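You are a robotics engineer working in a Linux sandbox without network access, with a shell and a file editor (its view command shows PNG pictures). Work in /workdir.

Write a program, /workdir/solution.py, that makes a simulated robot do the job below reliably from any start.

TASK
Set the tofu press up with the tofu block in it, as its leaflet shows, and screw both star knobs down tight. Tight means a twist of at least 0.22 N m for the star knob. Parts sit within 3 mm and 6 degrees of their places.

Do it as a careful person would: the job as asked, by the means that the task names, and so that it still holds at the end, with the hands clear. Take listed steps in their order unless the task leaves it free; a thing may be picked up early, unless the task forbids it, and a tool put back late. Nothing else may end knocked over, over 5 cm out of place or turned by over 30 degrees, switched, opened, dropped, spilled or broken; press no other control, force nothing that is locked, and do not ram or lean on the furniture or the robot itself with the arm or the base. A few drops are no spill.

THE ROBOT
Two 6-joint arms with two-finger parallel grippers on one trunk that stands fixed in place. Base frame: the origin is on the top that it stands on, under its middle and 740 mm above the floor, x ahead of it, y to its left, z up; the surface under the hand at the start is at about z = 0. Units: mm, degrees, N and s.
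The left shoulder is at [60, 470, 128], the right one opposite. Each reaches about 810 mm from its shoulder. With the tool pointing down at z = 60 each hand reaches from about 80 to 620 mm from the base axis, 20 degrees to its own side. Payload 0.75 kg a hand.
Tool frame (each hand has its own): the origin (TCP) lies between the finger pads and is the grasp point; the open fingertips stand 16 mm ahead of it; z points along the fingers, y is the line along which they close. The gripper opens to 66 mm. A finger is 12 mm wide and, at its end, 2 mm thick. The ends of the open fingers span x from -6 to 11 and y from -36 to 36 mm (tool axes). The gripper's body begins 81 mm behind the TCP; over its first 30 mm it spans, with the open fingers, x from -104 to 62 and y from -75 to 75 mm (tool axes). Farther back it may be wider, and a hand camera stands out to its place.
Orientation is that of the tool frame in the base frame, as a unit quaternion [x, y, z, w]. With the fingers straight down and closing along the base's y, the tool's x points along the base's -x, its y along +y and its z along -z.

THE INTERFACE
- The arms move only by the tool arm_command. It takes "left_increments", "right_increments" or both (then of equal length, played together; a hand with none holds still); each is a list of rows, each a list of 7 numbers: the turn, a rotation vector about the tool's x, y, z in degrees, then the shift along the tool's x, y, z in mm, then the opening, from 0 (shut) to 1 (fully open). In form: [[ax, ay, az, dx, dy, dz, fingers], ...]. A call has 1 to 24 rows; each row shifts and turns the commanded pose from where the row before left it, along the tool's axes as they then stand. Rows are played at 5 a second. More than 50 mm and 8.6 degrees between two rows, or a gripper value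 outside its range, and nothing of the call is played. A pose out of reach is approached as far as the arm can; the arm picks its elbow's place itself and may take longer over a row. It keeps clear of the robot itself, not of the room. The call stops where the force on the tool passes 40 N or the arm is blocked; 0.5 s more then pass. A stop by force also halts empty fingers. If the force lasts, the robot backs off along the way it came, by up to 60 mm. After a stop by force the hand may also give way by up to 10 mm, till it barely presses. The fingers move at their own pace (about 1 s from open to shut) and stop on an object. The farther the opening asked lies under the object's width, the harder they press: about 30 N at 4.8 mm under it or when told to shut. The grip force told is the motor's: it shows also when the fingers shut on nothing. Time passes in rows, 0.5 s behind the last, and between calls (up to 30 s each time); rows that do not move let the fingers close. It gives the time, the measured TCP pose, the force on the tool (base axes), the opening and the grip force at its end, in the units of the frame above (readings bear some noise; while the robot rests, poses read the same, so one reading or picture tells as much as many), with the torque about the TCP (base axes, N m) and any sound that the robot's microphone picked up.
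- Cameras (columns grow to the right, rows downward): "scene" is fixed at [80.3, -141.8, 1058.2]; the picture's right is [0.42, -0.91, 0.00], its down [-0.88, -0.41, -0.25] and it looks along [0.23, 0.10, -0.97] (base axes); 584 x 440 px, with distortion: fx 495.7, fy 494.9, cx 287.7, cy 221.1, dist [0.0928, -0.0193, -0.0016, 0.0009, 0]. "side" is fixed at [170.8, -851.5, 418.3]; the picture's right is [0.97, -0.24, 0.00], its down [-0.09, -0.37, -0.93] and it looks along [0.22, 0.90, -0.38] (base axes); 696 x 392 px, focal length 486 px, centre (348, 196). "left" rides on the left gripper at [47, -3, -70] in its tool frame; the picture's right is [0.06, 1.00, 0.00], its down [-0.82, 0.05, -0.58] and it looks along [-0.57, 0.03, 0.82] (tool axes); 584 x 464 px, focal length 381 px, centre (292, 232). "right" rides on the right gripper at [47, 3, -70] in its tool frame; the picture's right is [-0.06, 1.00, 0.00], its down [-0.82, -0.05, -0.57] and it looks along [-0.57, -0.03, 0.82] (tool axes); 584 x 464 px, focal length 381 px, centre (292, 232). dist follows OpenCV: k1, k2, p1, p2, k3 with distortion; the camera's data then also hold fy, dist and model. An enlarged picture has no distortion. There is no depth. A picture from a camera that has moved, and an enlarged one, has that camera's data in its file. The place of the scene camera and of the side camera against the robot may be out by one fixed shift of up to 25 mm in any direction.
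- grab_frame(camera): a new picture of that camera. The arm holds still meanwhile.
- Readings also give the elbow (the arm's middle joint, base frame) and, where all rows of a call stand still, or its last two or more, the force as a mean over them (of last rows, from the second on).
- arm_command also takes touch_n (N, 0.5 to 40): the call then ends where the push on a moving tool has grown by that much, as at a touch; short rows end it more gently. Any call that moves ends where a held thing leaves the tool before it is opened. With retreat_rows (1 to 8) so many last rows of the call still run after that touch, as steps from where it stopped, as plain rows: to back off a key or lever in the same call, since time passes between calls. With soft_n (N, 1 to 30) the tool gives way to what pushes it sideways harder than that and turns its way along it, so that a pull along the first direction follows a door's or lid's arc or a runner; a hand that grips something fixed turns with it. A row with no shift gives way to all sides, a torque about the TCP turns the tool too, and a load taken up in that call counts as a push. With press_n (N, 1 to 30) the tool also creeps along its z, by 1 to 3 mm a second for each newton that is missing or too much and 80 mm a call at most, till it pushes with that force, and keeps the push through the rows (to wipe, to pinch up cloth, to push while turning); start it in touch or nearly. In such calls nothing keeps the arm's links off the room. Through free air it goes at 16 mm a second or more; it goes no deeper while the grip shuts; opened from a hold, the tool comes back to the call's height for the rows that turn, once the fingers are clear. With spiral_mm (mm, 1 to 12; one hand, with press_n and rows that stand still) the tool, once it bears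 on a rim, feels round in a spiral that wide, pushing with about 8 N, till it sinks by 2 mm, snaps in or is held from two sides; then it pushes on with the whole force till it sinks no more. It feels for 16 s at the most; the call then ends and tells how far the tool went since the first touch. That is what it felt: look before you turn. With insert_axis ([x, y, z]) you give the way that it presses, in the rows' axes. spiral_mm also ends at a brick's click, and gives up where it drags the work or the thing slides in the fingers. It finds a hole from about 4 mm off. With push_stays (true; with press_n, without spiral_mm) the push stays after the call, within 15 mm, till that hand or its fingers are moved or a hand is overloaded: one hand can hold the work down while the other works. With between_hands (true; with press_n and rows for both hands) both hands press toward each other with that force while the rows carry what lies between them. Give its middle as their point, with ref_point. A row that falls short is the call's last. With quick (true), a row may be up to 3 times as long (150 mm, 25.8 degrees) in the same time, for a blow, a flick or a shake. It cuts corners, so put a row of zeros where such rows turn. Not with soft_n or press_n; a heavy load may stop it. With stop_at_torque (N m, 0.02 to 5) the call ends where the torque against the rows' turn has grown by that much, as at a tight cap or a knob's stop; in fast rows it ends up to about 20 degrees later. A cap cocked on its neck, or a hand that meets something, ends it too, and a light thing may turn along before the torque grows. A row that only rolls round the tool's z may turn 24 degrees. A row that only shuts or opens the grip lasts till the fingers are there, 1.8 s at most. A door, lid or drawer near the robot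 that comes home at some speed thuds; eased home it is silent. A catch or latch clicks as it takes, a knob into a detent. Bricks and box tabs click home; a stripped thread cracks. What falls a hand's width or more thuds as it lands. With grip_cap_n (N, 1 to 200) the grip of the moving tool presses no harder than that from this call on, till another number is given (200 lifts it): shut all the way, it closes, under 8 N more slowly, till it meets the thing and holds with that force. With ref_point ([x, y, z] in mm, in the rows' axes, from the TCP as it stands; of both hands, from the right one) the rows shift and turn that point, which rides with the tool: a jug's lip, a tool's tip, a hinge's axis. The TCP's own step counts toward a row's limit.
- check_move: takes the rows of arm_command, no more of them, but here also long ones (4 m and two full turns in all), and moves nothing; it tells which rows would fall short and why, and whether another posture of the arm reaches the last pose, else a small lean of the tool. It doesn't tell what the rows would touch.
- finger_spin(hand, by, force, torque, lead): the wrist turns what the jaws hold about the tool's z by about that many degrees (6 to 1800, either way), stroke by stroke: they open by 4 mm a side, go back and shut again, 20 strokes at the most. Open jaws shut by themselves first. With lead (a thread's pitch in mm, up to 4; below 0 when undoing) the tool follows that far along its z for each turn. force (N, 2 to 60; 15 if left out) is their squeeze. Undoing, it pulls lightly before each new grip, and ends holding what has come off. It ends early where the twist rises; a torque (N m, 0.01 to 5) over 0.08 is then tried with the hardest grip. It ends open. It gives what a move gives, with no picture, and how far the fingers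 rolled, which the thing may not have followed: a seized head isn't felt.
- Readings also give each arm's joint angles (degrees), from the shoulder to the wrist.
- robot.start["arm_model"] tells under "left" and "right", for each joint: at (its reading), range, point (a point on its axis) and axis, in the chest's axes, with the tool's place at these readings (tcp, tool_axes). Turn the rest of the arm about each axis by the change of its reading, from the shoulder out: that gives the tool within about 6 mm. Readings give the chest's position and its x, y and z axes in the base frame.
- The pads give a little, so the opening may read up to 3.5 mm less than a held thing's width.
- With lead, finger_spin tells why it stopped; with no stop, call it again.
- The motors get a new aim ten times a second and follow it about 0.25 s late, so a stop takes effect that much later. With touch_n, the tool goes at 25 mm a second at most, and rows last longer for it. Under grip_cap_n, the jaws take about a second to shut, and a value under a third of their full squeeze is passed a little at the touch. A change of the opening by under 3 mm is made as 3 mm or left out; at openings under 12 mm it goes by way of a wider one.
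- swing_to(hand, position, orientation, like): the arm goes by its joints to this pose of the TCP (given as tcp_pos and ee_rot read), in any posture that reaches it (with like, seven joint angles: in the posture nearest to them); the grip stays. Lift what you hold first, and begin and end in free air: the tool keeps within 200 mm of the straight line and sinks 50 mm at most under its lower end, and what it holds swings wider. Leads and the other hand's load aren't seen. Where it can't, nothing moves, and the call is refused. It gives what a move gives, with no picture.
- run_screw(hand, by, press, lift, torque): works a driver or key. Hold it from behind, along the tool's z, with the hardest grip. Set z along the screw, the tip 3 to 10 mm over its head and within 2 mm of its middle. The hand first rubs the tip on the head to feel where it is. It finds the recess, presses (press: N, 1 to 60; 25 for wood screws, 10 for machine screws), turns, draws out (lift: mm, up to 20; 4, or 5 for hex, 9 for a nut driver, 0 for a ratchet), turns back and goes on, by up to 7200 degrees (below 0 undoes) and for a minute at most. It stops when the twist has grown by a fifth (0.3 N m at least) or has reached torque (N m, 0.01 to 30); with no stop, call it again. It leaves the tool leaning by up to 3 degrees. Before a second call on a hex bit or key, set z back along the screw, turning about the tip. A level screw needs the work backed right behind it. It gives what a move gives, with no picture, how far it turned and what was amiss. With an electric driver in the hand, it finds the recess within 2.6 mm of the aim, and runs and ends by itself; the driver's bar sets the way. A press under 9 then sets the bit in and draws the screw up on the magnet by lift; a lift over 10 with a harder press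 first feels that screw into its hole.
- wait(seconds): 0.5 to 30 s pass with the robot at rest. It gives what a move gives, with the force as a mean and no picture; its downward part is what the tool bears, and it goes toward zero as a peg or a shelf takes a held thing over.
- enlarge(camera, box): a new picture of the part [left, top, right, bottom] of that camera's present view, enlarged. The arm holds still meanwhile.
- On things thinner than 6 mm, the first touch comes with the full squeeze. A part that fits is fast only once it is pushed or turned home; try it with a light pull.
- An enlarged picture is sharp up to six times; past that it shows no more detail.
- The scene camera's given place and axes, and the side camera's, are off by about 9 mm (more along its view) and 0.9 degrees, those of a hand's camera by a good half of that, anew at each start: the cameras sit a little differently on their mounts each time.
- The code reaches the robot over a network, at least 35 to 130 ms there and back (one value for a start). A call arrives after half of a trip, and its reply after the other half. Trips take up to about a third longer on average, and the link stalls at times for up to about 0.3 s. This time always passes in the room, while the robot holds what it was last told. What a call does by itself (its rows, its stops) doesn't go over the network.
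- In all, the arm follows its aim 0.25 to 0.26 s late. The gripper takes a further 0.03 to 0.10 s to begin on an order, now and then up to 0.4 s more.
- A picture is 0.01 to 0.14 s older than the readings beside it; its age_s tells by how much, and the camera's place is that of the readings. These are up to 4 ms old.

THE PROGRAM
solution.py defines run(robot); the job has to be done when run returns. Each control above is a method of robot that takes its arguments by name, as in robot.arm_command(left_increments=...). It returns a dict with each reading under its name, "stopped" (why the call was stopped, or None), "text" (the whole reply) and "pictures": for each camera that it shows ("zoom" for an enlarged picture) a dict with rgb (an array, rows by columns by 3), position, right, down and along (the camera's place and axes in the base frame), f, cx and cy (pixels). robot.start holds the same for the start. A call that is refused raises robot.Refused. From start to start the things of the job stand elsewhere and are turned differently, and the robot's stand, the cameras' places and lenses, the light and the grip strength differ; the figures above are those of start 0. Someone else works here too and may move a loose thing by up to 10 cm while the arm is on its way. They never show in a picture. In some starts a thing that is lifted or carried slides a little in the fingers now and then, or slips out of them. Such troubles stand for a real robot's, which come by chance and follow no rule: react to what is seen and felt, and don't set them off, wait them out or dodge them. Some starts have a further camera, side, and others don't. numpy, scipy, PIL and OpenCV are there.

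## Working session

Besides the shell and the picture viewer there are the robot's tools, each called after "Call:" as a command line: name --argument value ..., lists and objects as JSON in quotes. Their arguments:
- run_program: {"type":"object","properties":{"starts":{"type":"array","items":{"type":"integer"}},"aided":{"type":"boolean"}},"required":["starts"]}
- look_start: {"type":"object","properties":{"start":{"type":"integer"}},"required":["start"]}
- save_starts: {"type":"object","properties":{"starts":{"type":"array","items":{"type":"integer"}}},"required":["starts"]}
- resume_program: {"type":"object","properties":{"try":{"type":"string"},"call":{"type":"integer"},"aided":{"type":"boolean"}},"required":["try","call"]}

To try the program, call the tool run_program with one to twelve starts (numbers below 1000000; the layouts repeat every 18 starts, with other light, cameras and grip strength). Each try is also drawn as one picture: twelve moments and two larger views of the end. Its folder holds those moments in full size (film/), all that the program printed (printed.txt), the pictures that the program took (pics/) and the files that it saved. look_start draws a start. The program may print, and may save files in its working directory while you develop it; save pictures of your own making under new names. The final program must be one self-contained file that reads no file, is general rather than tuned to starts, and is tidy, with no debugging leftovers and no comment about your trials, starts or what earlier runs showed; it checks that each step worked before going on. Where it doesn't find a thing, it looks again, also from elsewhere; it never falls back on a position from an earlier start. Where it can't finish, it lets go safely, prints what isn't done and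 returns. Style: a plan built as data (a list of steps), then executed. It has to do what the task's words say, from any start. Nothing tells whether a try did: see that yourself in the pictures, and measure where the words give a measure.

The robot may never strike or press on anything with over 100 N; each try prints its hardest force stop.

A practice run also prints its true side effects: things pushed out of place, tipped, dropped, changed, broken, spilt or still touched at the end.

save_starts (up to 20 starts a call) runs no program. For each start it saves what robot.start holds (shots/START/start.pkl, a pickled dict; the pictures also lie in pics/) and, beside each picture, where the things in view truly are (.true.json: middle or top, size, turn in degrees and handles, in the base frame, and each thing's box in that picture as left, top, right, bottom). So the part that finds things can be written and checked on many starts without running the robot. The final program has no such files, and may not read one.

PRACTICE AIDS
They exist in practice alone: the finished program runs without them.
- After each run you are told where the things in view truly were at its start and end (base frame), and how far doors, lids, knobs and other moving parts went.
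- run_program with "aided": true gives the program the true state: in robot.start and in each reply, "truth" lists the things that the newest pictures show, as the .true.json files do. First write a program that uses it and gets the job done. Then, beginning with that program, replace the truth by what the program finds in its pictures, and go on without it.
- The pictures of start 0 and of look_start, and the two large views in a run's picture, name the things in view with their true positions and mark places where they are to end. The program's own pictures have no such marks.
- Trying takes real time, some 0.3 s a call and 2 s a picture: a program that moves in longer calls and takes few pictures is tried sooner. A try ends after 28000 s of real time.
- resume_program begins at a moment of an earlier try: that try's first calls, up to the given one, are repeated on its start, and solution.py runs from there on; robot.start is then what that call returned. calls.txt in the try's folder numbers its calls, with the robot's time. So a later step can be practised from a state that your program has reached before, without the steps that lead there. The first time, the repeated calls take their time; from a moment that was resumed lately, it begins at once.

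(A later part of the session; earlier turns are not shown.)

```bash
cd /workdir && cat src/c_vision.py src/e_belief.py
```

```text
# ---------------------------------------------------------------- fitting shapes to pictures

class Body:
    """A shape at a pose."""

    def __init__(self, shape, pose):
        self.shape, self.pose = shape, pose


def camera_pose(picture):
    axes = np.column_stack([picture["right"], picture["down"], picture["along"]])
    left, _, right = np.linalg.svd(axes)
    return frame(left @ right, picture["position"])


def table_tint(rgb):
    """Colour of the nearly grey pixels, which are mostly table, scaled to a mean of one."""
    pixels = rgb[::4, ::4].reshape(-1, 3).astype(np.float32)
    level = pixels.mean(1)
    grey = (level > 70) & (level < 215) & (np.ptp(pixels, axis=1) < 0.33 * level)
    if grey.sum() < 50:
        return np.ones(3, np.float32)
    return np.median(pixels[grey] / level[grey, None], axis=0)


class Lens:
    """How a camera, which is anything with a pose, maps the room to pixels."""

    def __init__(self, eye, f, centre, size):
        self.eye, self.f, self.centre, self.size = eye, f, centre, size

    def project(self, points):
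        local = apply(inverse(self.eye.pose), points)
        return self.f * local[..., :2] / np.maximum(local[..., 2:], 1.0) + self.centre

    def rays(self, pixels):
        flat_rays = (np.asarray(pixels, float) - self.centre) / self.f
        return np.concatenate([flat_rays, np.ones_like(flat_rays[..., :1])], -1) @ self.eye.pose[:3, :3].T

    def on_level(self, pixels, z):
        rays, origin = self.rays(pixels), self.eye.pose[:3, 3]
        return origin + rays * (z - origin[2]) / np.minimum(rays[..., 2:], -1e-3)

    def inside(self, pixels, margin=0.0):
        return np.all((pixels >= margin) & (pixels <= self.size - 1 - margin), axis=-1)


class View(Lens):
    """A picture without distortion, white balanced, and the camera that took it."""

    def __init__(self, picture, eye):
        rgb = np.ascontiguousarray(picture["rgb"])
        super().__init__(eye, float(picture["f"]), np.array([picture["cx"], picture["cy"]], float) - 0.5,
                         np.array(rgb.shape[1::-1]))
        if picture.get("dist") is not None and np.any(picture["dist"]):
            cx, cy = self.centre
            lens = np.array([[self.f, 0, cx], [0, picture.get("fy", self.f), cy], [0, 0, 1]])
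            rgb = cv2.undistort(rgb, lens, np.array(picture["dist"], float), None,
                                np.array([[self.f, 0, cx], [0, self.f, cy], [0, 0, 1]]))
        self.tint = table_tint(rgb)
        self.rgb = rgb.astype(np.float32) / self.tint.astype(np.float32)
        red, green, blue = cv2.split(self.rgb)
        self.grey = (red + green + blue) / 3
        self.channels = cv2.merge([self.grey, 0.7 * (red - blue), 0.9 * (green - (red + blue) / 2)])
        self.smooth = cv2.GaussianBlur(self.channels, (0, 0), 0.8)
        self.cache = {}

    def mask(self, look):
        """How much each pixel looks like a material, from 0 to 1."""
        if look not in self.cache:
            red, green, blue = cv2.split(cv2.GaussianBlur(self.rgb, (0, 0), 0.8))
            grey = (red + green + blue) / 3
            if look == WOOD:
                value = np.minimum(((red - blue) / (grey + 20) - 0.3) / 0.2, (red - green) / (grey + 20) / 0.1)
            elif look == GREEN:
                value = ((green - np.maximum(red, blue)) / (grey + 20) - 0.1) / 0.15
            elif look == BRIGHT:
                value = (np.minimum(green, blue * 1.2) - 90) / 140
            else:
                value = (105 - np.maximum(np.maximum(red, green), blue)) / 45
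            self.cache[look] = value.clip(0, 1)
        return self.cache[look]

    def response(self, look, blur):
        """For 16 outward directions, how near each pixel lies to such an edge; also the maps' pixel size."""
        if (look, blur) not in self.cache:
            cell = max(1, int(blur / 1.5))
            angles = np.arange(16) * np.pi / 8

            def shrink(image):
                return cv2.GaussianBlur(image, (0, 0), blur)[::cell, ::cell]

            if look == ANY:
                smooth = cv2.GaussianBlur(self.channels, (0, 0), 1.2)
                gx, gy = (cv2.Sobel(smooth, cv2.CV_32F, 1 - k, k, scale=1 / 8) for k in (0, 1))
                xx, yy, xy = (gx * gx).sum(2), (gy * gy).sum(2), (gx * gy).sum(2)
                weight = 1 / (xx + yy + 16) * np.sqrt(blur / 2 + 0.5)
                cos, sin = shrink((xx - yy) * weight), shrink(2 * xy * weight)
                maps = [cos * np.cos(2 * a) + sin * np.sin(2 * a) for a in angles]
            else:
                smooth = shrink(self.mask(look)) * (2.5 * blur / cell)
                gx, gy = (cv2.Sobel(smooth, cv2.CV_32F, 1 - k, k, scale=1 / 8) for k in (0, 1))
                maps = [-gx * np.cos(a) - gy * np.sin(a) for a in angles]
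            maps = np.pad(np.array(maps, np.float32).clip(0, 1), ((0, 0), (1, 1), (1, 1)), constant_values=0.1)
            self.cache[look, blur] = maps, cell
        return self.cache[look, blur]


class Outline:
    """The edge points of a body that a view should show, with their pixels and how these move with the body."""

    def __init__(self, view, body, others=(), pitch=6.0):
        rows, eye = body.shape.rows, apply(inverse(body.pose), view.eye.pose[:3, 3])
        sight = eye - rows[:, 0:3]
        distance = np.linalg.norm(sight, axis=1)
        sight = sight / distance[:, None]
        facing_a, facing_b = (sight * rows[:, 6:9]).sum(1), (sight * rows[:, 9:12]).sum(1)
        border = facing_a * facing_b < 0
        crease = (facing_a > 0.12) & (facing_b > 0.12) & (rows[:, 15] > 0)
        across = np.cross(rows[:, 3:6], sight)
        share = (rows[:, 14] * np.linalg.norm(across, axis=1) * view.f / distance / pitch).clip(0, 1)
        share *= border | crease
        keep = np.diff(np.floor(np.r_[0.5, np.cumsum(share) + 0.5])) > 0
        rows, border, across = rows[keep], border[keep], unit(across[keep])
        middle = unit(rows[:, 6:9] + rows[:, 9:12])
        across *= np.where((across * middle).sum(1) < 0, -1, 1)[:, None]
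        local = rows[:, 0:3] + rows[:, 12:13] * np.where(border[:, None], across, middle)
        points = apply(body.pose, local)
        pixels = view.project(points)
        keep = view.inside(pixels, 4) & (apply(inverse(view.eye.pose), points)[:, 2] > 20)
        for other in (body, *others):
            back = inverse(other.pose)
            keep[keep] = ~hidden(apply(back, points[keep]), apply(back, view.eye.pose[:3, 3]), other.shape.solids)
        self.view, self.body = view, body
        self.points, self.pixels, self.rows = points[keep], pixels[keep], rows[keep]
        self.border = border[keep]
        self.looks = np.where(self.border, self.rows[:, 13], ANY).astype(int)
        for other in others:
            alike, back = np.flatnonzero(np.isin(self.looks, other.shape.looks)), inverse(other.pose)
            if len(alike):
                beyond = 2 * apply(body.pose, (local - 2 * across)[keep][alike]) - view.eye.pose[:3, 3]
                backed = hidden(apply(back, beyond), apply(back, view.eye.pose[:3, 3]), other.shape.solids)
                self.looks[alike[backed]] = ANY
        seen = apply(inverse(view.eye.pose), self.points)
        gain = np.zeros((len(seen), 2, 3))
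        gain[:, 0, 0] = gain[:, 1, 1] = 1
        gain[:, :, 2] = -seen[:, :2] / seen[:, 2:]
        self.gain = (gain * (view.f / seen[:, 2])[:, None, None]) @ view.eye.pose[:3, :3].T
        tangent, outward = (np.einsum("nij,nj->ni", self.gain, v @ body.pose[:3, :3].T)
                            for v in (self.rows[:, 3:6], across[keep]))
        self.tangents = unit(tangent)
        self.normals = self.tangents[:, ::-1] * [1, -1]
        self.normals *= np.where((self.normals * outward).sum(1) < 0, -1, 1)[:, None]

    def __len__(self):
        return len(self.points)

    def motion(self):
        """Pixel shift of each point for a small step of the body."""
        arm = (self.points - self.body.pose[:3, 3])[:, None, :]
        return np.concatenate([np.cross(arm, self.gain), self.gain], axis=2)

    def blur(self, reach, known):
        """How many mm a point that lies reach from the body's origin would stay uncertain after a fit.

        Along the known direction, the body's place is had from elsewhere.
        """
        jacobian = np.einsum("ni,nij->nj", self.normals, self.motion()) / ([reach] * 3 + [1] * 3)
        jacobian = np.vstack([jacobian / 2, np.eye(6) / 5, np.r_[0, 0, 0, 4 * known]])
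        return float(np.sqrt(np.trace(np.linalg.inv(jacobian.T @ jacobian))))

    def measure(self, reach):
        """Finds up to four edges across each point: their offsets in pixels and their strengths."""
        span = max(reach, 9) + 2
        steps = np.arange(-span, span + 1, dtype=np.float32)
        spots = [((self.pixels + side * self.tangents)[:, None] + steps[:, None] * self.normals[:, None])
                 .astype(np.float32) for side in (0.0, -2.0, 2.0)]
        profile = sum(cv2.remap(self.view.smooth, s, None, cv2.INTER_CUBIC, borderMode=cv2.BORDER_REPLICATE)
                      for s in spots) / 3
        slope = np.linalg.norm(profile[:, 2:] - profile[:, :-2], axis=2) / 2
        grain = 2.0 + 2.5 * np.percentile(slope, 35, axis=1, keepdims=True).clip(0, 3)
        before, here, after = slope[:, :-2], slope[:, 1:-1], slope[:, 2:]
        peaks = np.where((here > before) & (here >= after) & (np.abs(steps[2:-2]) <= reach), here, 0)
        strengths = peaks ** 2 / (peaks ** 2 + grain ** 2) * np.sqrt(peaks / (here.max(1, keepdims=True) + 1e-6))
        self.telling = np.zeros(len(self), bool)
        for look in {WOOD, GREEN, DARK} & set(self.looks):
            material = cv2.remap(self.view.mask(look), spots[0], None, cv2.INTER_LINEAR,
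                                 borderMode=cv2.BORDER_REPLICATE)
            drop = (material[:, :-4] - material[:, 4:]).clip(0, 0.6) / 0.6
            telling = (self.looks == look) & (drop.max(1) > 0.6)
            strengths[telling] = (drop * (0.3 + strengths) * (peaks > 0))[telling].clip(0, 1)
            self.telling |= telling
        best = np.argsort(-strengths, axis=1)[:, :4]
        bend = np.minimum(before - 2 * here + after, -1e-6)
        self.offsets = np.take_along_axis(steps[2:-2] + (0.5 * (before - after) / bend).clip(-0.5, 0.5), best, 1)
        self.strengths = np.take_along_axis(strengths, best, 1)

    def agreement(self, within=1.5):
        """For each point, whether the picture has an edge there."""
        self.measure(int(within) + 2)
        return ((np.abs(self.offsets) < within) & (self.strengths > 0.2)).any(1)


def search(body, views, others, cov, blurs, seed=0):
    """Moves the body, by about as much as cov allows, to where its outlines best meet the pictures' edges."""
    random = np.random.default_rng(seed)
    start, information = body.pose, np.linalg.inv(cov)
    for blur in blurs:
        outlines = [o for o in (Outline(view, body, others, 8) for view in views) if len(o)]
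        count = sum(map(len, outlines))
        if count < 8:
            return
        thin = count // 200 + 1
        groups = []
        for o in outlines:
            bins = np.round(np.arctan2(o.normals[:, 1], o.normals[:, 0]) * 8 / np.pi).astype(int) % 16
            jacobian = o.motion()
            for look in {ANY, *o.looks}:
                pick = np.flatnonzero((o.looks == look) | (look == ANY))[::thin]
                maps, cell = o.view.response(look, blur)
                weight = min(1.0, 4 / blur) if look == ANY else 1.0
                groups.append((maps, bins[pick, None], o.pixels[pick] / cell + 1.5, jacobian[pick] / cell, weight))
        total = sum(len(g[1]) * g[4] for g in groups)
        mean, so_far = np.zeros(6), step_between(start, body.pose)
        for _ in range(5):
            steps = random.standard_normal((600, 6)) @ np.linalg.cholesky(cov + 1e-14 * np.eye(6)).T + mean
            steps[0] = mean
            scores = -0.003 * (((steps + so_far) @ information) * (steps + so_far)).sum(1)
            for maps, bins, pixels, jacobian, weight in groups:
                spots = (pixels[:, :, None] + jacobian @ steps.T).astype(np.int32)
                scores += maps[bins, spots[:, 1].clip(0, maps.shape[1] - 1),
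                               spots[:, 0].clip(0, maps.shape[2] - 1)].sum(0) * weight / total
            elite = steps[np.argsort(-scores)[:30]]
            mean = elite[:10].mean(0)
            cov = 0.15 * cov + 1.2 * (elite - mean).T @ (elite - mean) / len(elite)
        body.pose = moved(body.pose, mean)
        cov = 2 * cov + 0.004 * np.linalg.inv(information)


def refine(body, views, others, expected, cov, widths):
    """Fits the body to the edges near its outlines and gives the covariance that is left."""
    normal = prior = np.linalg.inv(cov)
    for width in widths:
        outlines = [o for o in (Outline(view, body, others) for view in views) if len(o)]
        if not outlines:
            break
        for o in outlines:
            o.measure(int(2.5 * width) + 1)
        jacobian = np.vstack([np.einsum("ni,nij->nj", o.normals, o.motion()) for o in outlines])
        offsets, strengths = np.vstack([o.offsets for o in outlines]), np.vstack([o.strengths for o in outlines])
        trust = np.concatenate([np.where(o.telling, 1.0, np.where(o.border, 1.0, 0.4) * min(1.0, 1.5 / width))
                                for o in outlines])[:, None] / np.clip(width, 2, 3) ** 2
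        pull, step = prior @ step_between(body.pose, expected), np.zeros(6)
        for _ in range(6):
            likely = strengths * np.exp(-0.5 * ((offsets - (jacobian @ step)[:, None]) / width) ** 2)
            weights = likely / (likely.sum(1, keepdims=True) + 0.15) * trust
            normal = prior + jacobian.T @ (jacobian * weights.sum(1)[:, None])
            step = np.linalg.solve(normal, pull + jacobian.T @ (weights * offsets).sum(1))
        body.pose = moved(body.pose, step)
    return np.linalg.inv(normal)


def support(body, views, others):
    """The share of the outline points that lie on an edge, and how many points there are."""
    outlines = [Outline(view, body, others) for view in views]
    hits = np.concatenate([np.zeros(0, bool)] + [o.agreement() for o in outlines if len(o)])
    return (float(hits.mean()) if len(hits) else 0.0), len(hits)


class Fit:
    """The best match of a shape to the views, given where it is expected and how surely; near narrows the search."""

    def __init__(self, shape, expected, cov, views, others=(), tries=2, near=None):
        self.expected, self.prior, near = expected, cov, cov if near is None else near
        self.pose, self.cov, self.share, self.count, self.surprise = expected, cov, 0.0, 0, 0.0
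        outlines = [o for o in (Outline(view, Body(shape, expected), others, 12) for view in views) if len(o)]
        if not outlines:
            return
        motion = np.vstack([o.motion() for o in outlines])
        best = -np.inf

        def doubt(spread_of_pose):
            return np.sqrt(np.einsum("nij,jk,nik->n", motion, spread_of_pose, motion).mean() / 2)

        scopes = ([None] * int(min(doubt(cov), doubt(near)) < 12) + [cov] * int(doubt(cov) < 0.8 * doubt(near))
                  + [near] * tries)
        for seed, scope in enumerate(scopes):
            body = Body(shape, expected)
            if scope is not None:
                blurs = [blur for blur in (24, 12, 6) if doubt(scope) > 0.9 * blur] + [3]
                search(body, views, others, 2 * scope, blurs[seed == len(scopes) - 1:] or blurs, seed)
            fitted = refine(body, views, others, expected, cov, (4, 2.5, 1.5, 1.0))
            share, count = support(body, views, others)
            step = step_between(expected, body.pose)
            surprise = float(step @ np.linalg.solve(cov, step))
            merit = share * count / (count + 15) - 0.003 * surprise
            if merit > best:
                best, self.pose, self.cov = merit, body.pose, fitted
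                self.share, self.count, self.surprise = share, count, surprise
            if self.share > 0.8 and self.surprise < 15:
                break


def sightings(view, look, level, outline, angles, cell, area, count):
    """Poses at which a level outline of this look shows best in the view, as (score, pose), the best first."""
    border = np.array(list(itertools.product((0, view.size[0]), (0, view.size[1]))))
    corners = view.on_level(border, level)[:, :2]
    low, high = np.maximum(corners.min(0), area[0]), np.minimum(corners.max(0), area[1])
    if np.any(high - low < 20 * cell):
        return []
    xs, ys = np.meshgrid(*(np.arange(a, b, cell) for a, b in zip(low, high)))
    pixels = view.project(np.dstack([xs, ys, np.full_like(xs, level)])).astype(np.float32)
    material = 1 - np.log(view.grey.clip(0) + 25) / 2 if look == ANY else view.mask(look)
    chart = cv2.remap(material.astype(np.float32), pixels, None, cv2.INTER_LINEAR, borderMode=cv2.BORDER_REPLICATE)
    chart = cv2.GaussianBlur(chart, (0, 0), 1.1)
    slopes = [cv2.Sobel(chart, cv2.CV_32F, 1 - k, k, scale=1 / 8) for k in (0, 1)]
    weight = view.inside(pixels, 3) / np.sqrt(slopes[0] ** 2 + slopes[1] ** 2 + 0.035 ** 2)
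    slopes = [(slope * weight).astype(np.float32) for slope in slopes]
    points, normals = outline
    half = int(np.linalg.norm(points, axis=1).max() / cell) + 2
    best, best_angle = np.full(chart.shape, -1.0), np.zeros(chart.shape)
    for angle in angles:
        rot = turn(Z * angle)[:2, :2]
        spots = np.round(points @ rot.T / cell).astype(int) + half
        score = 0
        for slope, inward in zip(slopes, -rot @ normals.T):
            kernel = np.zeros((2 * half + 1, 2 * half + 1), np.float32)
            np.add.at(kernel, (spots[:, 1], spots[:, 0]), inward / len(points))
            score = score + cv2.filter2D(slope, -1, kernel, borderType=cv2.BORDER_CONSTANT)
        best_angle[score > best] = angle
        best = np.maximum(best, score)
    found = []
    for _ in range(count):
        at = np.unravel_index(best.argmax(), best.shape)
        found.append((float(best[at]), flat(xs[at], ys[at], best_angle[at], level)))
        best[np.hypot(xs - xs[at], ys - ys[at]) < 18] = -1
    return found


def oblong(length, width):
    """Points along the sides of a rectangle, with their outward normals."""
    sides = [((s, k * width / 2), (0, k)) for s in np.arange(2 - length / 2, length / 2 - 1) for k in (1, -1)]
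    sides += [((k * length / 2, s), (k, 0)) for s in np.arange(2 - width / 2, width / 2 - 1) for k in (1, -1)]
    return np.array(sides, float).swapaxes(0, 1)


def circle(radius):
    normals = np.array([heading(a)[:2] for a in np.arange(48) * np.pi / 24])
    return radius * normals, normals


# ---------------------------------------------------------------- what is known, and how surely

class Belief:
    """One Kalman filter over the errors of the arms, the cameras and the parts, six numbers to a block."""

    SIZE = 6 * 21

    def __init__(self):
        self.cov, self.correctors = np.zeros((self.SIZE, self.SIZE)), []

    def claim(self, correct, cov):
        block = slice(6 * len(self.correctors), 6 * len(self.correctors) + 6)
        self.correctors.append(correct)
        self.cov[block, block] = cov
        return block

    def loosen(self, block, cov, keep=1.0):
        self.cov[block] *= keep
        self.cov[:, block] *= keep
        self.cov[block, block] += cov

    def update(self, jacobian, fit):
        gain = self.cov @ jacobian.T @ np.linalg.inv(fit.prior)
        change = gain @ step_between(fit.expected, fit.pose)
        self.cov += np.diag((0.04 * change) ** 2) - gain @ (fit.prior - fit.cov) @ gain.T
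        self.cov = (self.cov + self.cov.T) / 2
        for correct, step in zip(self.correctors, change.reshape(-1, 6)):
            correct(step)


class Node:
    """A part or a camera whose pose is estimated. It rides on its parent, where it has one."""

    def __init__(self, belief, local, cov, parent=None, shape=None):
        self.belief, self.local, self.parent, self.shape = belief, local, parent, shape
        self.block = belief.claim(self.correct, cov)

    @property
    def pose(self):
        return self.local if self.parent is None else self.parent.pose @ self.local

    def correct(self, step):
        self.local = moved(self.local, step)

    def parent_axes(self):
        return np.eye(6) if self.parent is None else np.kron(np.eye(2), self.parent.pose[:3, :3])

    def jacobian(self, at):
        """How the errors turn this node and shift the point of it that lies at the given place."""
        out = np.zeros((6, Belief.SIZE)) if self.parent is None else self.parent.jacobian(at)
        out[:, self.block] += lever(at - self.pose[:3, 3]) @ self.parent_axes()
        return out

    def put(self, pose, cov, parent=None):
        """Forgets what was known and starts from this pose; cov is given in world axes."""
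        self.parent = parent
        self.local = pose if parent is None else inverse(parent.pose) @ pose
        self.belief.loosen(self.block, self.parent_axes().T @ cov @ self.parent_axes(), keep=0)

    def loosen(self, cov):
        self.belief.loosen(self.block, self.parent_axes().T @ cov @ self.parent_axes())

    def fit(self, views, others=(), near=None):
        """Matches the shape to views that one camera took from one place."""
        eye, pose = views[0].eye, self.pose
        jacobian = self.jacobian(pose[:3, 3]) - eye.jacobian(pose[:3, 3])
        seen = np.vstack([Outline(view, self, others, 20).points for view in views])
        middle = seen.mean(0) if len(seen) else pose[:3, 3]
        sight = middle - eye.pose[:3, 3]
        noise = spread(0.12, 0.12, 0.08, 0.08)
        noise[3:, 3:] += np.outer(sight, sight) * 0.003 ** 2
        carry = lever(pose[:3, 3] - middle)
        prior = jacobian @ self.belief.cov @ jacobian.T + carry @ noise @ carry.T
        fit = Fit(self.shape, pose, prior, views, others, near=near)
        fit.accept = lambda: self.belief.update(jacobian, fit)
        return fit


class Part(Node):
    """One of the things of the job; found says whether its pose is known at all, fallen that it may lie anyhow."""

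    def __init__(self, belief, kind):
        super().__init__(belief, np.eye(4), np.zeros((6, 6)), shape=kind.shape)
        self.kind, self.name, self.found, self.fallen = kind, kind.name, False, False

    def lies(self):
        """The ways up in which the part may be."""
        upright = next(kind for kind in INVENTORY if kind.name == self.name)
        return [upright] + [kind for kind in OVERTURNED if kind.name == self.name and self.fallen]

    def suppose(self, guess):
        self.kind, self.shape, self.found = guess.kind, guess.kind.shape, True
        self.put(guess.pose, guess.cov)

    def outline_points(self):
        return apply(self.pose, self.shape.cloud)


class Posture:
    """Where an arm's joints lie when its tool has a given pose."""

    UPPER, FORE, HAND = 305.8, 300.0, 200.0

    def __init__(self, shoulder, tool):
        self.shoulder, self.tool = shoulder, tool
        along = tool[:3, 2]
        self.wrist = tool[:3, 3] - self.HAND * along
        line = self.wrist - shoulder
        self.span, self.bearing = norm(line), float(np.arctan2(line[1], line[0]))
        sideways = heading(self.bearing + np.pi / 2)
        part = (self.UPPER ** 2 - self.FORE ** 2 + self.span ** 2) / (2 * self.span)
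        rise = np.sqrt(max(self.UPPER ** 2 - part ** 2, 0))
        self.elbow = shoulder + (part * line + rise * np.cross(line, sideways)) / self.span
        fore = unit(self.wrist - self.elbow)
        hinge = unit(np.cross(fore, along))
        hinge = hinge if hinge @ sideways >= 0 else -hinge
        self.twist = float(np.arctan2(np.cross(sideways, hinge) @ fore, sideways @ hinge))
        self.pitch = float(np.arctan2(np.cross(fore, along) @ hinge, fore @ along))
        self.roll = float(np.arctan2(np.cross(hinge, tool[:3, 1]) @ along, hinge @ tool[:3, 1]))
        self.axes = np.array([Z, sideways, sideways, fore, hinge, along])
        self.points = np.array([shoulder, shoulder, self.elbow, self.wrist, self.wrist, self.wrist])

    def bent(self, angles):
        """The tool's pose with each joint turned by so much more."""
        pose = self.tool
        for vector, point in zip((self.axes * angles[:, None])[::-1], self.points[::-1]):
            pose = turned_about(pose, vector, point)
        return pose

    def jacobian(self, at):
        return np.vstack([self.axes.T, np.cross(self.axes, at - self.points).T])

    def strain(self):
        """Under 1 where the joints have room to spare; grows toward their limits."""
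        outward = (self.wrist - self.shoulder) @ heading(self.bearing)
        return max((self.span - 520) / 76, (260 - self.span) / 90, (170 - outward) / 90, abs(self.roll) / (165 * DEG),
                   abs(self.twist) / (80 * DEG), abs(self.pitch - 69 * DEG) / (52 * DEG),
                   abs(self.bearing) / (135 * DEG))

    def links(self):
        """Points along the upper arm and the forearm."""
        along = np.linspace(0, 1, 7)[:, None]
        return np.vstack([self.shoulder + along * (self.elbow - self.shoulder),
                          self.elbow + along * (self.wrist - self.elbow)])


class Arm:
    """An arm whose joints truly stand off their readings, by a fixed offset and a slack that changes as it moves."""

    OFFSET = np.diag(np.square([1.3, 1.0, 2.5, 2.5, 2.5, 2.5]) * DEG ** 2)
    SLACK = np.diag(np.square([0.07, 0.07, 0.1, 0.15, 0.2, 0.15]) * DEG ** 2)

    def __init__(self, belief, name, start):
        self.belief, self.name = belief, name
        self.side = 1 if name == "left" else -1
        self.shoulder = np.array(start["chest position"], float) + start["arm_model"][name]["point"][1]
        self.offset, self.slack, self.read = np.zeros(6), np.zeros(6), None
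        self.offset_block = belief.claim(lambda step: self.correct(step, 0), self.OFFSET)
        self.slack_block = belief.claim(lambda step: self.correct(0, step), self.SLACK)
        self.take_in(start)
        mount = inverse(self.read) @ camera_pose(start["pictures"][name])
        self.camera = Node(belief, mount, spread(0.45, 0.45, 4.5, 4.5), self)
        picture = start["pictures"][name]
        centre = np.array([picture["cx"], picture["cy"]])
        self.optics = (float(picture["f"]), centre, 2 * centre)
        self.fingers = Node(belief, np.eye(4), spread(0.3, 0.3, 0.5, 0.5), self, finger_outline(FULL_GAP))
        self.opening, self.held, self.grip, self.held_gap = FULL_GAP, None, None, 0.0

    def correct(self, offset, slack):
        self.offset, self.slack = self.offset + offset, self.slack + slack
        self.pose = Posture(self.shoulder, self.read).bent(self.offset + self.slack)
        self.posture = Posture(self.shoulder, self.pose)

    def jacobian(self, at):
        out = np.zeros((6, Belief.SIZE))
        out[:, self.offset_block] = out[:, self.slack_block] = self.posture.jacobian(at)
        return out

    def take_in(self, reply):
        read = frame(Rotation.from_quat(reply[self.name + "_ee_rot"]).as_matrix(), reply[self.name + "_tcp_pos"])
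        step = np.zeros(6) if self.read is None else step_between(self.read, read)
        keep = np.exp(-norm(step[3:]) / 350 - norm(step[:3]) / (80 * DEG))
        self.belief.loosen(self.slack_block, (1 - keep ** 2) * self.SLACK, keep)
        self.read, self.gap = read, float(reply[self.name + "_finger_gap"])
        self.force = np.array(reply[self.name + "_contact_force"], float)
        self.twist = float(np.array(reply[self.name + "_ft_torque"]) @ read[:3, 2])
        self.correct(0, (keep - 1) * self.slack)

    def release(self):
        """Ends the hold, and gives the part that was held."""
        part, self.held = self.held, None
        part.put(part.pose, spread(0.7, 1.5, 1.5, 1.0))
        part.shape = part.kind.shape
        return part

    def reading_for(self, pose):
        """What the tool reads when it truly has this pose."""
        return Posture(self.shoulder, pose).bent(-self.offset - self.slack)
```

```bash
cd /workdir && cat src/f_rig.py src/g_survey.py
```

```text
# ---------------------------------------------------------------- moving and looking

WALL_BEHIND_LEAFLET = 205.0
OWN_BERTH = 14.0  # mm; the robot keeps about this far from its own body
BEARING = 9.0  # N upward on the tool: clearly more than the joints' friction shows
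SILENCE = 40.0  # s that the program may think without a word to the robot


class Setback(Exception):
    """A step did not work out and may be tried again; back_to is an earlier step that has to be done again first."""

    def __init__(self, words, back_to=None):
        super().__init__(words)
        self.back_to = back_to


class Rig:
    """The robot with its two arms and its cameras, and the things that stand in their way."""

    def __init__(self, robot):
        self.robot, self.belief, self.last_call = robot, Belief(), time.monotonic()
        self.arms = [Arm(self.belief, name, robot.start) for name in ("left", "right")]
        self.scene = Node(self.belief, camera_pose(robot.start["pictures"]["scene"]), spread(1.0, 1.0, 12, 14))
        self.inventory = [Part(self.belief, kind) for kind in INVENTORY]
        self.leaflet, self.base, self.board = self.inventory[:3]
        self.stand = None  # where the base stood at first
        self.fixtures = [Body(column_shape((108, 50), (84, 110)), np.eye(4)),
                         Body(column_shape((56, 700)), frame(turn(-Y * 17 * DEG), Z * 100))]
        self.fixtures += [Body(column_shape((216, 14), (166, 115), (140, 140)), flat(*arm.shoulder[:2]))
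                          for arm in self.arms]

    @property
    def parts(self):
        return [part for part in self.inventory if part.found and (self.base.found or part.parent is not self.base)]

    def other(self, arm):
        return self.arms[arm is self.arms[0]]

    def call(self, control, **arguments):
        try:
            reply = getattr(self.robot, control)(**arguments)
        except self.robot.Refused as refusal:
            raise Setback("the robot refused a move: " + str(refusal)) from refusal
        self.last_call = time.monotonic()
        for arm in self.arms:
            arm.take_in(reply)
        return reply

    def keep_in_touch(self):
        """Calls the robot now and then during a long search, so that it does not take the program for hung."""
        if time.monotonic() - self.last_call > SILENCE:
            self.robot.wait(seconds=0.5)
            self.last_call = time.monotonic()

    def check_holds(self, stopped):
        for arm in self.arms:
            told = arm.name + " hand): the held thing left" in stopped
            if arm.held and (told or arm.gap < max(0.8, arm.held_gap - 4)):
                self.note("  LOST", arm.held.name, arm.pose[:3, 3], arm.gap, stopped)
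                part = arm.release()
                part.found, part.fallen = False, True
                raise Setback("the " + part.name + " slipped out of the fingers")

    def play(self, arm, rows, **options):
        for first in range(0, len(rows), 24):
            reply = self.call("arm_command", **{arm.name + "_increments": rows[first:first + 24]}, **options)
            self.check_holds(reply["stopped"] or "")
            if reply["stopped"]:
                break
        return reply

    def row(self, arm, start=np.eye(4), end=np.eye(4)):
        step = inverse(start) @ end
        return [*map(float, turn_of(step[:3, :3]) / DEG), *map(float, step[:3, 3]), arm.opening / FULL_GAP]

    def follow(self, arm, poses, stride=35.0, **options):
        """Moves the tool through true poses, in rows of at most stride mm."""
        rows, last = [], arm.read
        for goal in map(arm.reading_for, poses):
            start, step = last, step_between(last, goal)
            count = int(max(norm(step[3:]) / stride, norm(step[:3]) / (8 * DEG))) + 1
            for k in range(1, count + 1):
                now = moved(start, step * k / count)
                rows.append(self.row(arm, last, now))
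                last = now
        return self.play(arm, rows, **options)

    def settle(self, arm, goal, within=1.0, rounds=8):
        """Works off what sag and friction leave between the tool and its goal, unless the tool bears on something."""
        for gain in [1.0] + [0.7] * (rounds - 1):
            step = step_between(arm.pose, goal)
            if arm.force[2] > BEARING or (norm(step[3:5]) < within and abs(step[5]) < within + 1
                                          and norm(step[:3]) < (0.3 + 0.4 * within) * DEG):
                break
            self.follow(arm, [moved(arm.pose, gain * step)], stride=10)

    def pressing(self, arm, force):
        """The options with which a call keeps pushing straight down."""
        return {"press_n": force, "insert_axis": [float(v) for v in -arm.pose[2, :3]]}

    def set_fingers(self, arm, gap, **options):
        arm.opening = float(np.clip(gap, 0, FULL_GAP))
        return self.play(arm, [self.row(arm)] * 3, **options)

    # ---- looking

    def view(self, camera, box=None):
        """A picture from the scene camera or from an arm's, whole or of a part of it."""
        name, eye = ("scene", camera) if camera is self.scene else (camera.name, camera.camera)
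        if box is None:
            return View(self.robot.grab_frame(camera=name)["pictures"][name], eye)
        return View(self.robot.enlarge(camera=name, box=box)["pictures"]["zoom"], eye)

    def close_up(self, camera, whole, points, margin=25):
        """An enlarged picture of the points, or the whole one where that gains little."""
        pixels = whole.project(points)
        pixels = pixels[whole.inside(pixels, -30)]
        if not len(pixels):
            return whole
        low, high = (pixels.min(0) - margin).clip(0), np.minimum(pixels.max(0) + margin, whole.size)
        share = max(((high - low) / whole.size).max(), 0.2)
        if share > 0.75:
            return whole
        size = np.round(share * whole.size)
        corner = ((low + high - size) / 2).clip(0, whole.size - size)
        return self.view(camera, [int(v) for v in (*corner, *(corner + size))])

    def screens(self, part, eye):
        """Everything that may hide the part from this camera."""
        self.keep_in_touch()
        hands = [Body(finger_shape(round(arm.gap), 1.5) if eye is arm.camera else hand_shape(round(arm.gap)), arm.pose)
                 for arm in self.arms]
        return hands + [Body(p.shape, p.pose) for p in self.parts if p is not part]

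    def shows(self, part, view):
        """Whether enough of the part should be in the view to measure it."""
        return len(Outline(view, part, self.screens(part, view.eye))) >= 25

    def observe(self, part, view, least=0.55, near=None):
        """Matches the part to the view and, where it agrees well enough, learns from it."""
        fit = part.fit([view], self.screens(part, view.eye), near)
        good = fit.share >= least and fit.count >= 15 and fit.surprise < 40
        self.trace(part, view, fit, good)
        if good:
            fit.accept()
        return good

    def doubt(self, part, eye):
        """How many mm the part may be off, as the camera sees it."""
        at = part.pose[:3, 3]
        jacobian = (part.jacobian(at) - eye.jacobian(at))[3:]
        return float(np.sqrt(np.trace(jacobian @ self.belief.cov @ jacobian.T)))

    def look(self, camera, part, whole=None, least=0.55):
        """Measures the part in an enlarged picture; where its place is uncertain, in the whole picture first."""
        whole = whole or self.view(camera)
        doubt = self.doubt(part, whole.eye)
        if doubt > 7 and not self.observe(part, whole, least):
            return False
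        return self.observe(part, self.close_up(camera, whole, part.outline_points(), 12 + 5 * min(doubt, 7)), least)

    def viewpoint(self, arm, target, facing, elevation, distance):
        """The tool pose from which the hand's camera sees the target a little beyond the fingertips."""
        rot = pointing_down(facing, 66 * DEG - elevation)
        eye = target - distance * (np.cos(elevation) * heading(facing) - np.sin(elevation) * Z)
        return frame(rot, eye - rot @ arm.camera.local[:3, 3])

    # ---- keeping clear

    def room(self, arm, pose, gap=None, ignore=(), load=None, alone=False):
        """How far the arm, and a load given in the tool frame, keep from everything with the tool at this pose."""
        self.keep_in_touch()
        hand = Body(hand_shape(round(arm.opening if gap is None else gap)), pose)
        links = Posture(arm.shoulder, pose).links()
        movers = [hand] if load is None else [hand, Body(load.shape, pose @ load.pose)]
        least = min(30.0, apply(pose, hand.shape.cloud[hand.shape.cloud[:, 2] < 0])[:, 2].min())
        for thing in self.parts + self.fixtures:
            if thing is not arm.held and thing not in ignore:
                body, berth = Body(thing.shape, thing.pose), OWN_BERTH * (thing in self.fixtures)
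                least = min(least, *(clearance(mover, body, 30 + berth) - berth for mover in movers),
                            body.shape.distance(apply(inverse(body.pose), links[5:]), 75) - 45)
        if self.leaflet.found:
            least = min(least,
                        WALL_BEHIND_LEAFLET - apply(inverse(self.leaflet.pose) @ pose, hand.shape.cloud)[:, 0].max())
        other = self.other(arm)
        return least if alone else min(least, self.apart(arm, hand, Body(hand_shape(round(other.gap)), other.pose)))

    def apart(self, arm, hand, other_hand):
        """How far the two arms keep from each other, with the hands like this."""
        own = Posture(arm.shoulder, hand.pose).links()
        others = Posture(self.other(arm).shoulder, other_hand.pose).links()
        return min(np.linalg.norm(own[:, None] - others, axis=2).min() - 105, clearance(hand, other_hand, 45) - 15,
                   *(body.shape.distance(apply(inverse(body.pose), links), 85) - 55
                     for body, links in ((hand, others), (other_hand, own))))

    def within_reach(self, arm, pose):
        """The pose, with the fingers leaning outward as far as is needed to reach it."""
        for _ in range(30):
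            posture = Posture(arm.shoulder, pose)
            if posture.span < 592 and posture.pitch < 116 * DEG:
                break
            pose = turned_about(pose, -posture.axes[1] * 2 * DEG, pose[:3, 3])
        return pose

    def sweep(self, arm, start, end, curved):
        """Poses from start to end along which the wrist rolls evenly, so that it stays off its stops."""
        first, last = Posture(arm.shoulder, start), Posture(arm.shoulder, end)
        a, b = start[:3, 3] - arm.shoulder, end[:3, 3] - arm.shoulder
        count = int(max(norm(b - a) / 30, abs(last.roll - first.roll) / (14 * DEG),
                        norm(end[:3, 2] - start[:3, 2]) / (7 * DEG))) + 1
        poses = []
        for share in np.arange(1, count) / count:
            point = a + share * (b - a)
            if curved:
                point[:2] = unit(point[:2]) * (norm(a[:2]) + share * (norm(b[:2]) - norm(a[:2])))
            along = unit(start[:3, 2] + share * (end[:3, 2] - start[:3, 2]))
            across = unit(np.cross(along, start[:3, 0]))
            pose = self.within_reach(arm, frame(np.column_stack([np.cross(across, along), across, along]),
                                                arm.shoulder + point))
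            roll = first.roll + share * (last.roll - first.roll)
            poses.append(pose @ frame(turn(Z * (roll - Posture(arm.shoulder, pose).roll))))
        return poses + [end]

    def route(self, arm, goal):
        """The lowest way up, across and down to the goal that keeps clear of everything."""
        start, load = arm.pose, arm.held and Body(arm.held.shape, arm.held.local)
        margin = min(22.0, *(self.room(arm, pose, load=load) - 2 for pose in (start, goal)))
        floor, best = max(start[2, 3], goal[2, 3]), (-np.inf, None)
        for height, curved in itertools.product((0, 130, 170, 205, 240, 290, 340), (False, True)):
            if 0 < height < floor + 10:
                continue
            corners = [start, *(self.within_reach(arm, shifted(p, Z * (height - p[2, 3])))
                                for p in (start, goal) if height), goal]
            poses = [p for a, b in zip(corners, corners[1:]) for p in self.sweep(arm, a, b, curved)]
            spare = np.inf
            for pose in poses[:-1]:
                away = min(norm(pose[:2, 3] - end[:2, 3]) for end in (start, goal))
                spare = min(spare, self.room(arm, pose, load=load) - min(22.0, margin + 0.4 * away),
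                            100 * (1.08 - Posture(arm.shoulder, pose).strain()))
                if spare < best[0]:
                    break
            if spare >= 0:
                return poses
            best = max(best, (spare, poses), key=lambda entry: entry[0])
        if best[0] < -14:
            self.note("NOWAY", best[0], start[:3, 3], goal[:3, 3], [(round(self.room(arm, p, load=load)), round(Posture(arm.shoulder, p).strain(), 2)) for p in best[1]])
            raise Setback("there is no clear way for the " + arm.name + " arm")
        return best[1]

    def travel(self, arm, goal, within=3.0):
        reply = self.follow(arm, self.route(arm, goal), stride=22.0 if arm.held else 40.0)
        if reply["stopped"]:
            raise Setback("the " + arm.name + " arm was stopped: " + reply["stopped"])
        self.settle(arm, goal, within)

    def rise(self, arm, height):
        self.follow(arm, [self.within_reach(arm, shifted(arm.pose, Z * height * k / 3)) for k in (1, 2, 3)], stride=10)

    def park(self, arm):
        pose = frame(pointing_down(arm.side * 16 * DEG), arm.shoulder + (170, arm.side * 50, 172))
        if norm(arm.pose[:3, 3] - pose[:3, 3]) > 40:
            self.travel(arm, pose, within=25)

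    def park_both(self):
        """Parks first whichever arm has a clear way."""
        with contextlib.suppress(Setback):
            self.park(self.arms[0])
        for arm in self.arms[::-1]:
            self.park(arm)

    def viewpoints(self, arm, target, facing, swings, elevations, distances, room=20):
        """The poses, out of those tried, from which the arm can freely look at the target."""
        for swing, elevation, distance in itertools.product(swings, elevations, distances):
            pose = self.viewpoint(arm, target, facing + swing * DEG, elevation * DEG, distance)
            if Posture(arm.shoulder, pose).strain() < 1 and self.room(arm, pose, FULL_GAP) > room:
                yield pose

    def vantage(self, arm, parts, target):
        """The pose from which the arm's camera would best measure all of these parts, if there is one."""
        other, options = self.other(arm), []
        known = other.pose[:3, 1] * bool(other.held)
        facing = bearing(arm.shoulder, target)
        for pose in self.viewpoints(arm, target, facing, range(-100, 101, 25), (22, 36, 50), (270, 340), 26):
            lens = Lens(Body(None, pose @ arm.camera.local), *arm.optics)
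            hands = [Body(finger_shape(round(FULL_GAP), 1.5), pose), Body(hand_shape(round(other.gap)), other.pose)]
            blur = sum(Outline(lens, part, hands + [p for p in self.parts if p is not part], 12).blur(90, known)
                       for part in parts)
            options.append((blur + 0.3 * max(0, Posture(arm.shoulder, pose).strain()) ** 4, pose))
        return cheapest(options, (0, None))[1]


# ---------------------------------------------------------------- finding the parts

ASKEW = spread(8, 4, 4, 10)
SIDES = ((0, 60), (75, 68), (-75, 68), (0, 38), (0, 80), (40, 50), (-40, 50), (120, 75), (-120, 75))  # swing, elevation
SEARCH_SPOTS = ((300, 250), (130, 140), (380, 40), (480, 300), (110, 290), (300, 460))  # these cover half of the table

Guess = namedtuple("Guess", "kind pose cov near view askew")  # near says how widely to search the view


class Surveyor(Rig):
    def wake(self):
        """Finds each hand's camera by its fingertips, takes the arms out of sight, and learns where everything is."""
        for arm in self.arms:
            self.follow(arm, [self.within_reach(arm, shifted(arm.pose, Z * max(5.0, 270 - arm.pose[2, 3])))])
        for arm in self.arms:
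            self.park(arm)
            for _ in range(3):
                fit = arm.fingers.fit([self.view(arm)])
                if fit.share > 0.7:
                    fit.accept()
                    break
                self.follow(arm, [arm.pose @ frame(turn(Z * 50 * DEG))])
        self.survey()
        if not self.base.found:
            raise Setback("the base is nowhere to be seen")
        for arm in self.arms:
            self.calibrate(arm)
        self.stand = self.base.pose

    def calibrate(self, arm):
        """Learns the arm's errors from views of the base from several sides."""
        target, seen = self.base.pose[:3, 3] + Z * 30, 0
        for swing, elevation in SIDES:
            poses = self.viewpoints(arm, target, bearing(arm.shoulder, target), [swing], [elevation],
                                    (350, 310, 400), 28)
            for pose in itertools.islice(poses, seen < 5):
                self.travel(arm, pose, within=12)
                seen += self.look(arm, self.base)
        self.park(arm)
        if seen < 2:
            raise Setback("the " + arm.name + " hand does not see the base")

    def missing(self):
        return [part for part in self.inventory if not part.found]

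    def survey(self, from_above=True):
        """Looks for all that is missing: from above, and then from the hands."""
        if from_above:
            self.find(self.scene)
        for (x, y), arm in itertools.product(SEARCH_SPOTS, self.arms):
            if not self.missing():
                break
            target = np.array([x, arm.side * y, 0.0])
            poses = self.viewpoints(arm, target, bearing(arm.shoulder, target), (0, 40, -40, 80, -80), (70, 82, 58),
                                    (400, 350))
            for pose in itertools.islice(poses, 1):
                self.travel(arm, pose, within=15)
                self.find(arm)
                self.park(arm)

    def review(self, parts):
        """Looks from above whether these parts still lie where they did, and finds those that do not."""
        whole = self.view(self.scene)
        for part in parts:
            part.loosen(spread(0, 0.5, 1.5, 0))
        unseen = {part: Guess(part.kind, part.pose, spread(0.5, 3, 5, 1), None, whole, False)
                  for part in parts if not self.look(self.scene, part, whole, least=0.5)}
        for part in unseen:
            part.found = False
        self.find(self.scene)
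        for part, guess in unseen.items():
            if not part.found:
                part.suppose(guess)
        self.survey(from_above=False)

    def find(self, camera):
        """Looks for all that is missing in what the camera shows."""
        whole = self.view(camera)
        tiles = functools.cache(lambda: self.tiles(camera, whole))
        for part in self.missing():
            self.choose(part, (guess for kind in part.lies()
                               for pose in self.candidates(part, kind, tiles() if kind.round else [whole])
                               for guess in self.guesses(camera, whole, part, kind, pose)))

    def candidates(self, part, kind, views):
        """The likeliest places of the part in the views; what has fallen may also lie on something else."""
        found = [s for view in views for s in sightings(view, *kind.sign, count=10 if kind.round else 20)]
        small = part.fallen and kind.round
        rivals = [other for other in self.parts if other.name == part.name or not part.fallen
                  or (small and self.base not in (other, other.parent))]
        poses = []
        for score, pose in sorted(found, key=lambda sighting: -sighting[0]):
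            if score < (0.45 if small else 0.25) or len(poses) == (6 if part.fallen else 8 if kind.round else 3):
                break
            point = pose[:3, 3]
            if not self.taken(point, views[0].eye, rivals) and all(norm(point - p[:3, 3]) > 12 for p in poses):
                poses.append(pose)
                self.note("  candidate", kind.name, kind.tilt, round(score, 2), pose[:2, 3], round(yaw_of(pose) / DEG))
        return poses

    def tiles(self, camera, whole):
        """Enlarged pictures that together cover the camera's view."""
        count = 3 if camera is self.scene else 2
        size = np.round(whole.size * 1.15 / count)
        corners = itertools.product(*(np.linspace(0, room, count) for room in whole.size - size))
        return [self.view(camera, [int(v) for v in (*corner, *(corner + size))]) for corner in corners]

    def taken(self, point, eye, parts):
        """Whether what shows at this point of the table belongs to the robot or to one of these parts."""
        for thing in parts + self.fixtures:
            back = inverse(thing.pose)
            low, high = thing.shape.bounds
            local = apply(back, point)
            if np.all((local[:2] > low[:2] - 4) & (local[:2] < high[:2] + 4)):
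                return True
            if thing in parts and hidden(local[None], apply(back, eye.pose[:3, 3]), thing.shape.solids)[0]:
                return True
        return False

    def guesses(self, camera, whole, part, kind, pose):
        """The ways in which a part sighted at this pose may lie, each with an enlarged picture to try it on."""
        if kind is BASE and self.base.pose[:3, 0] @ pose[:3, 0] < 0:
            pose = pose @ flat(0, 0, np.pi)
        point, ray = pose[:3, 3], whole.eye.pose[:3, 3] - pose[:3, 3]
        lying = flat(*point[:2], yaw_of(pose), kind.foot)
        view = self.close_up(camera, whole, apply(lying, kind.shape.cloud), 14)
        cov = spread(2, 10, 40, 25) if kind is LEAFLET else spread(0.05, 10, 40, 0.5 + kind.foot / 2)
        near = spread(0.3, 8 if len(kind.spins) > 1 else 2, 2 if kind.round and not kind.tilt else 4, 1.5)
        spins, wobble = [flat(0, 0, angle * DEG) for angle in kind.spins], spread(kind.wobble, 0, 0, kind.wobble / 5)
        for spin in spins:
            yield Guess(kind, lying @ spin, cov + wobble, near + wobble, view, False)
        others = [other for other in self.parts if other is not part]
        if part.fallen and (not kind.round or self.taken(point, whole.eye, others)):
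            for height, spin in itertools.product((10, 30, 80), spins):
                raised = shifted(pose, ray * height / ray[2] - Z * point[2]) @ spin
                yield Guess(kind, raised, cov + ASKEW, near + ASKEW, view, True)

    def best_guess(self, part, guesses):
        """The guess that the pictures bear out best, as a list that is empty where none is convincing."""
        best = (0.56, [])
        for guess in guesses:
            part.suppose(guess)
            fit, part.found = part.fit([guess.view], self.screens(part, guess.view.eye), guess.near), False
            merit = fit.share * fit.count / (fit.count + 15) - 0.003 * fit.surprise - 0.06 * guess.askew
            self.note("   merit", guess.kind.tilt, guess.askew, fit.pose[:3, 3], round(fit.share, 2), fit.count, round(fit.surprise))
            best = max(best, (merit, [guess]), key=lambda entry: entry[0])
            if merit > 0.68:
                break
        return best[1]

    def choose(self, part, guesses):
        """Takes the first guess that the part's whole shape bears out; of a small fallen part, only the best one."""
        for guess in self.best_guess(part, guesses) if part.fallen and part.kind.round else guesses:
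            part.suppose(guess)
            part.found = self.observe(part, guess.view, 0.4 if guess.kind is LEAFLET else 0.6, guess.near)
            if part.found:
                part.loosen(spread(0, 0.5, 2, 0))
                return
```

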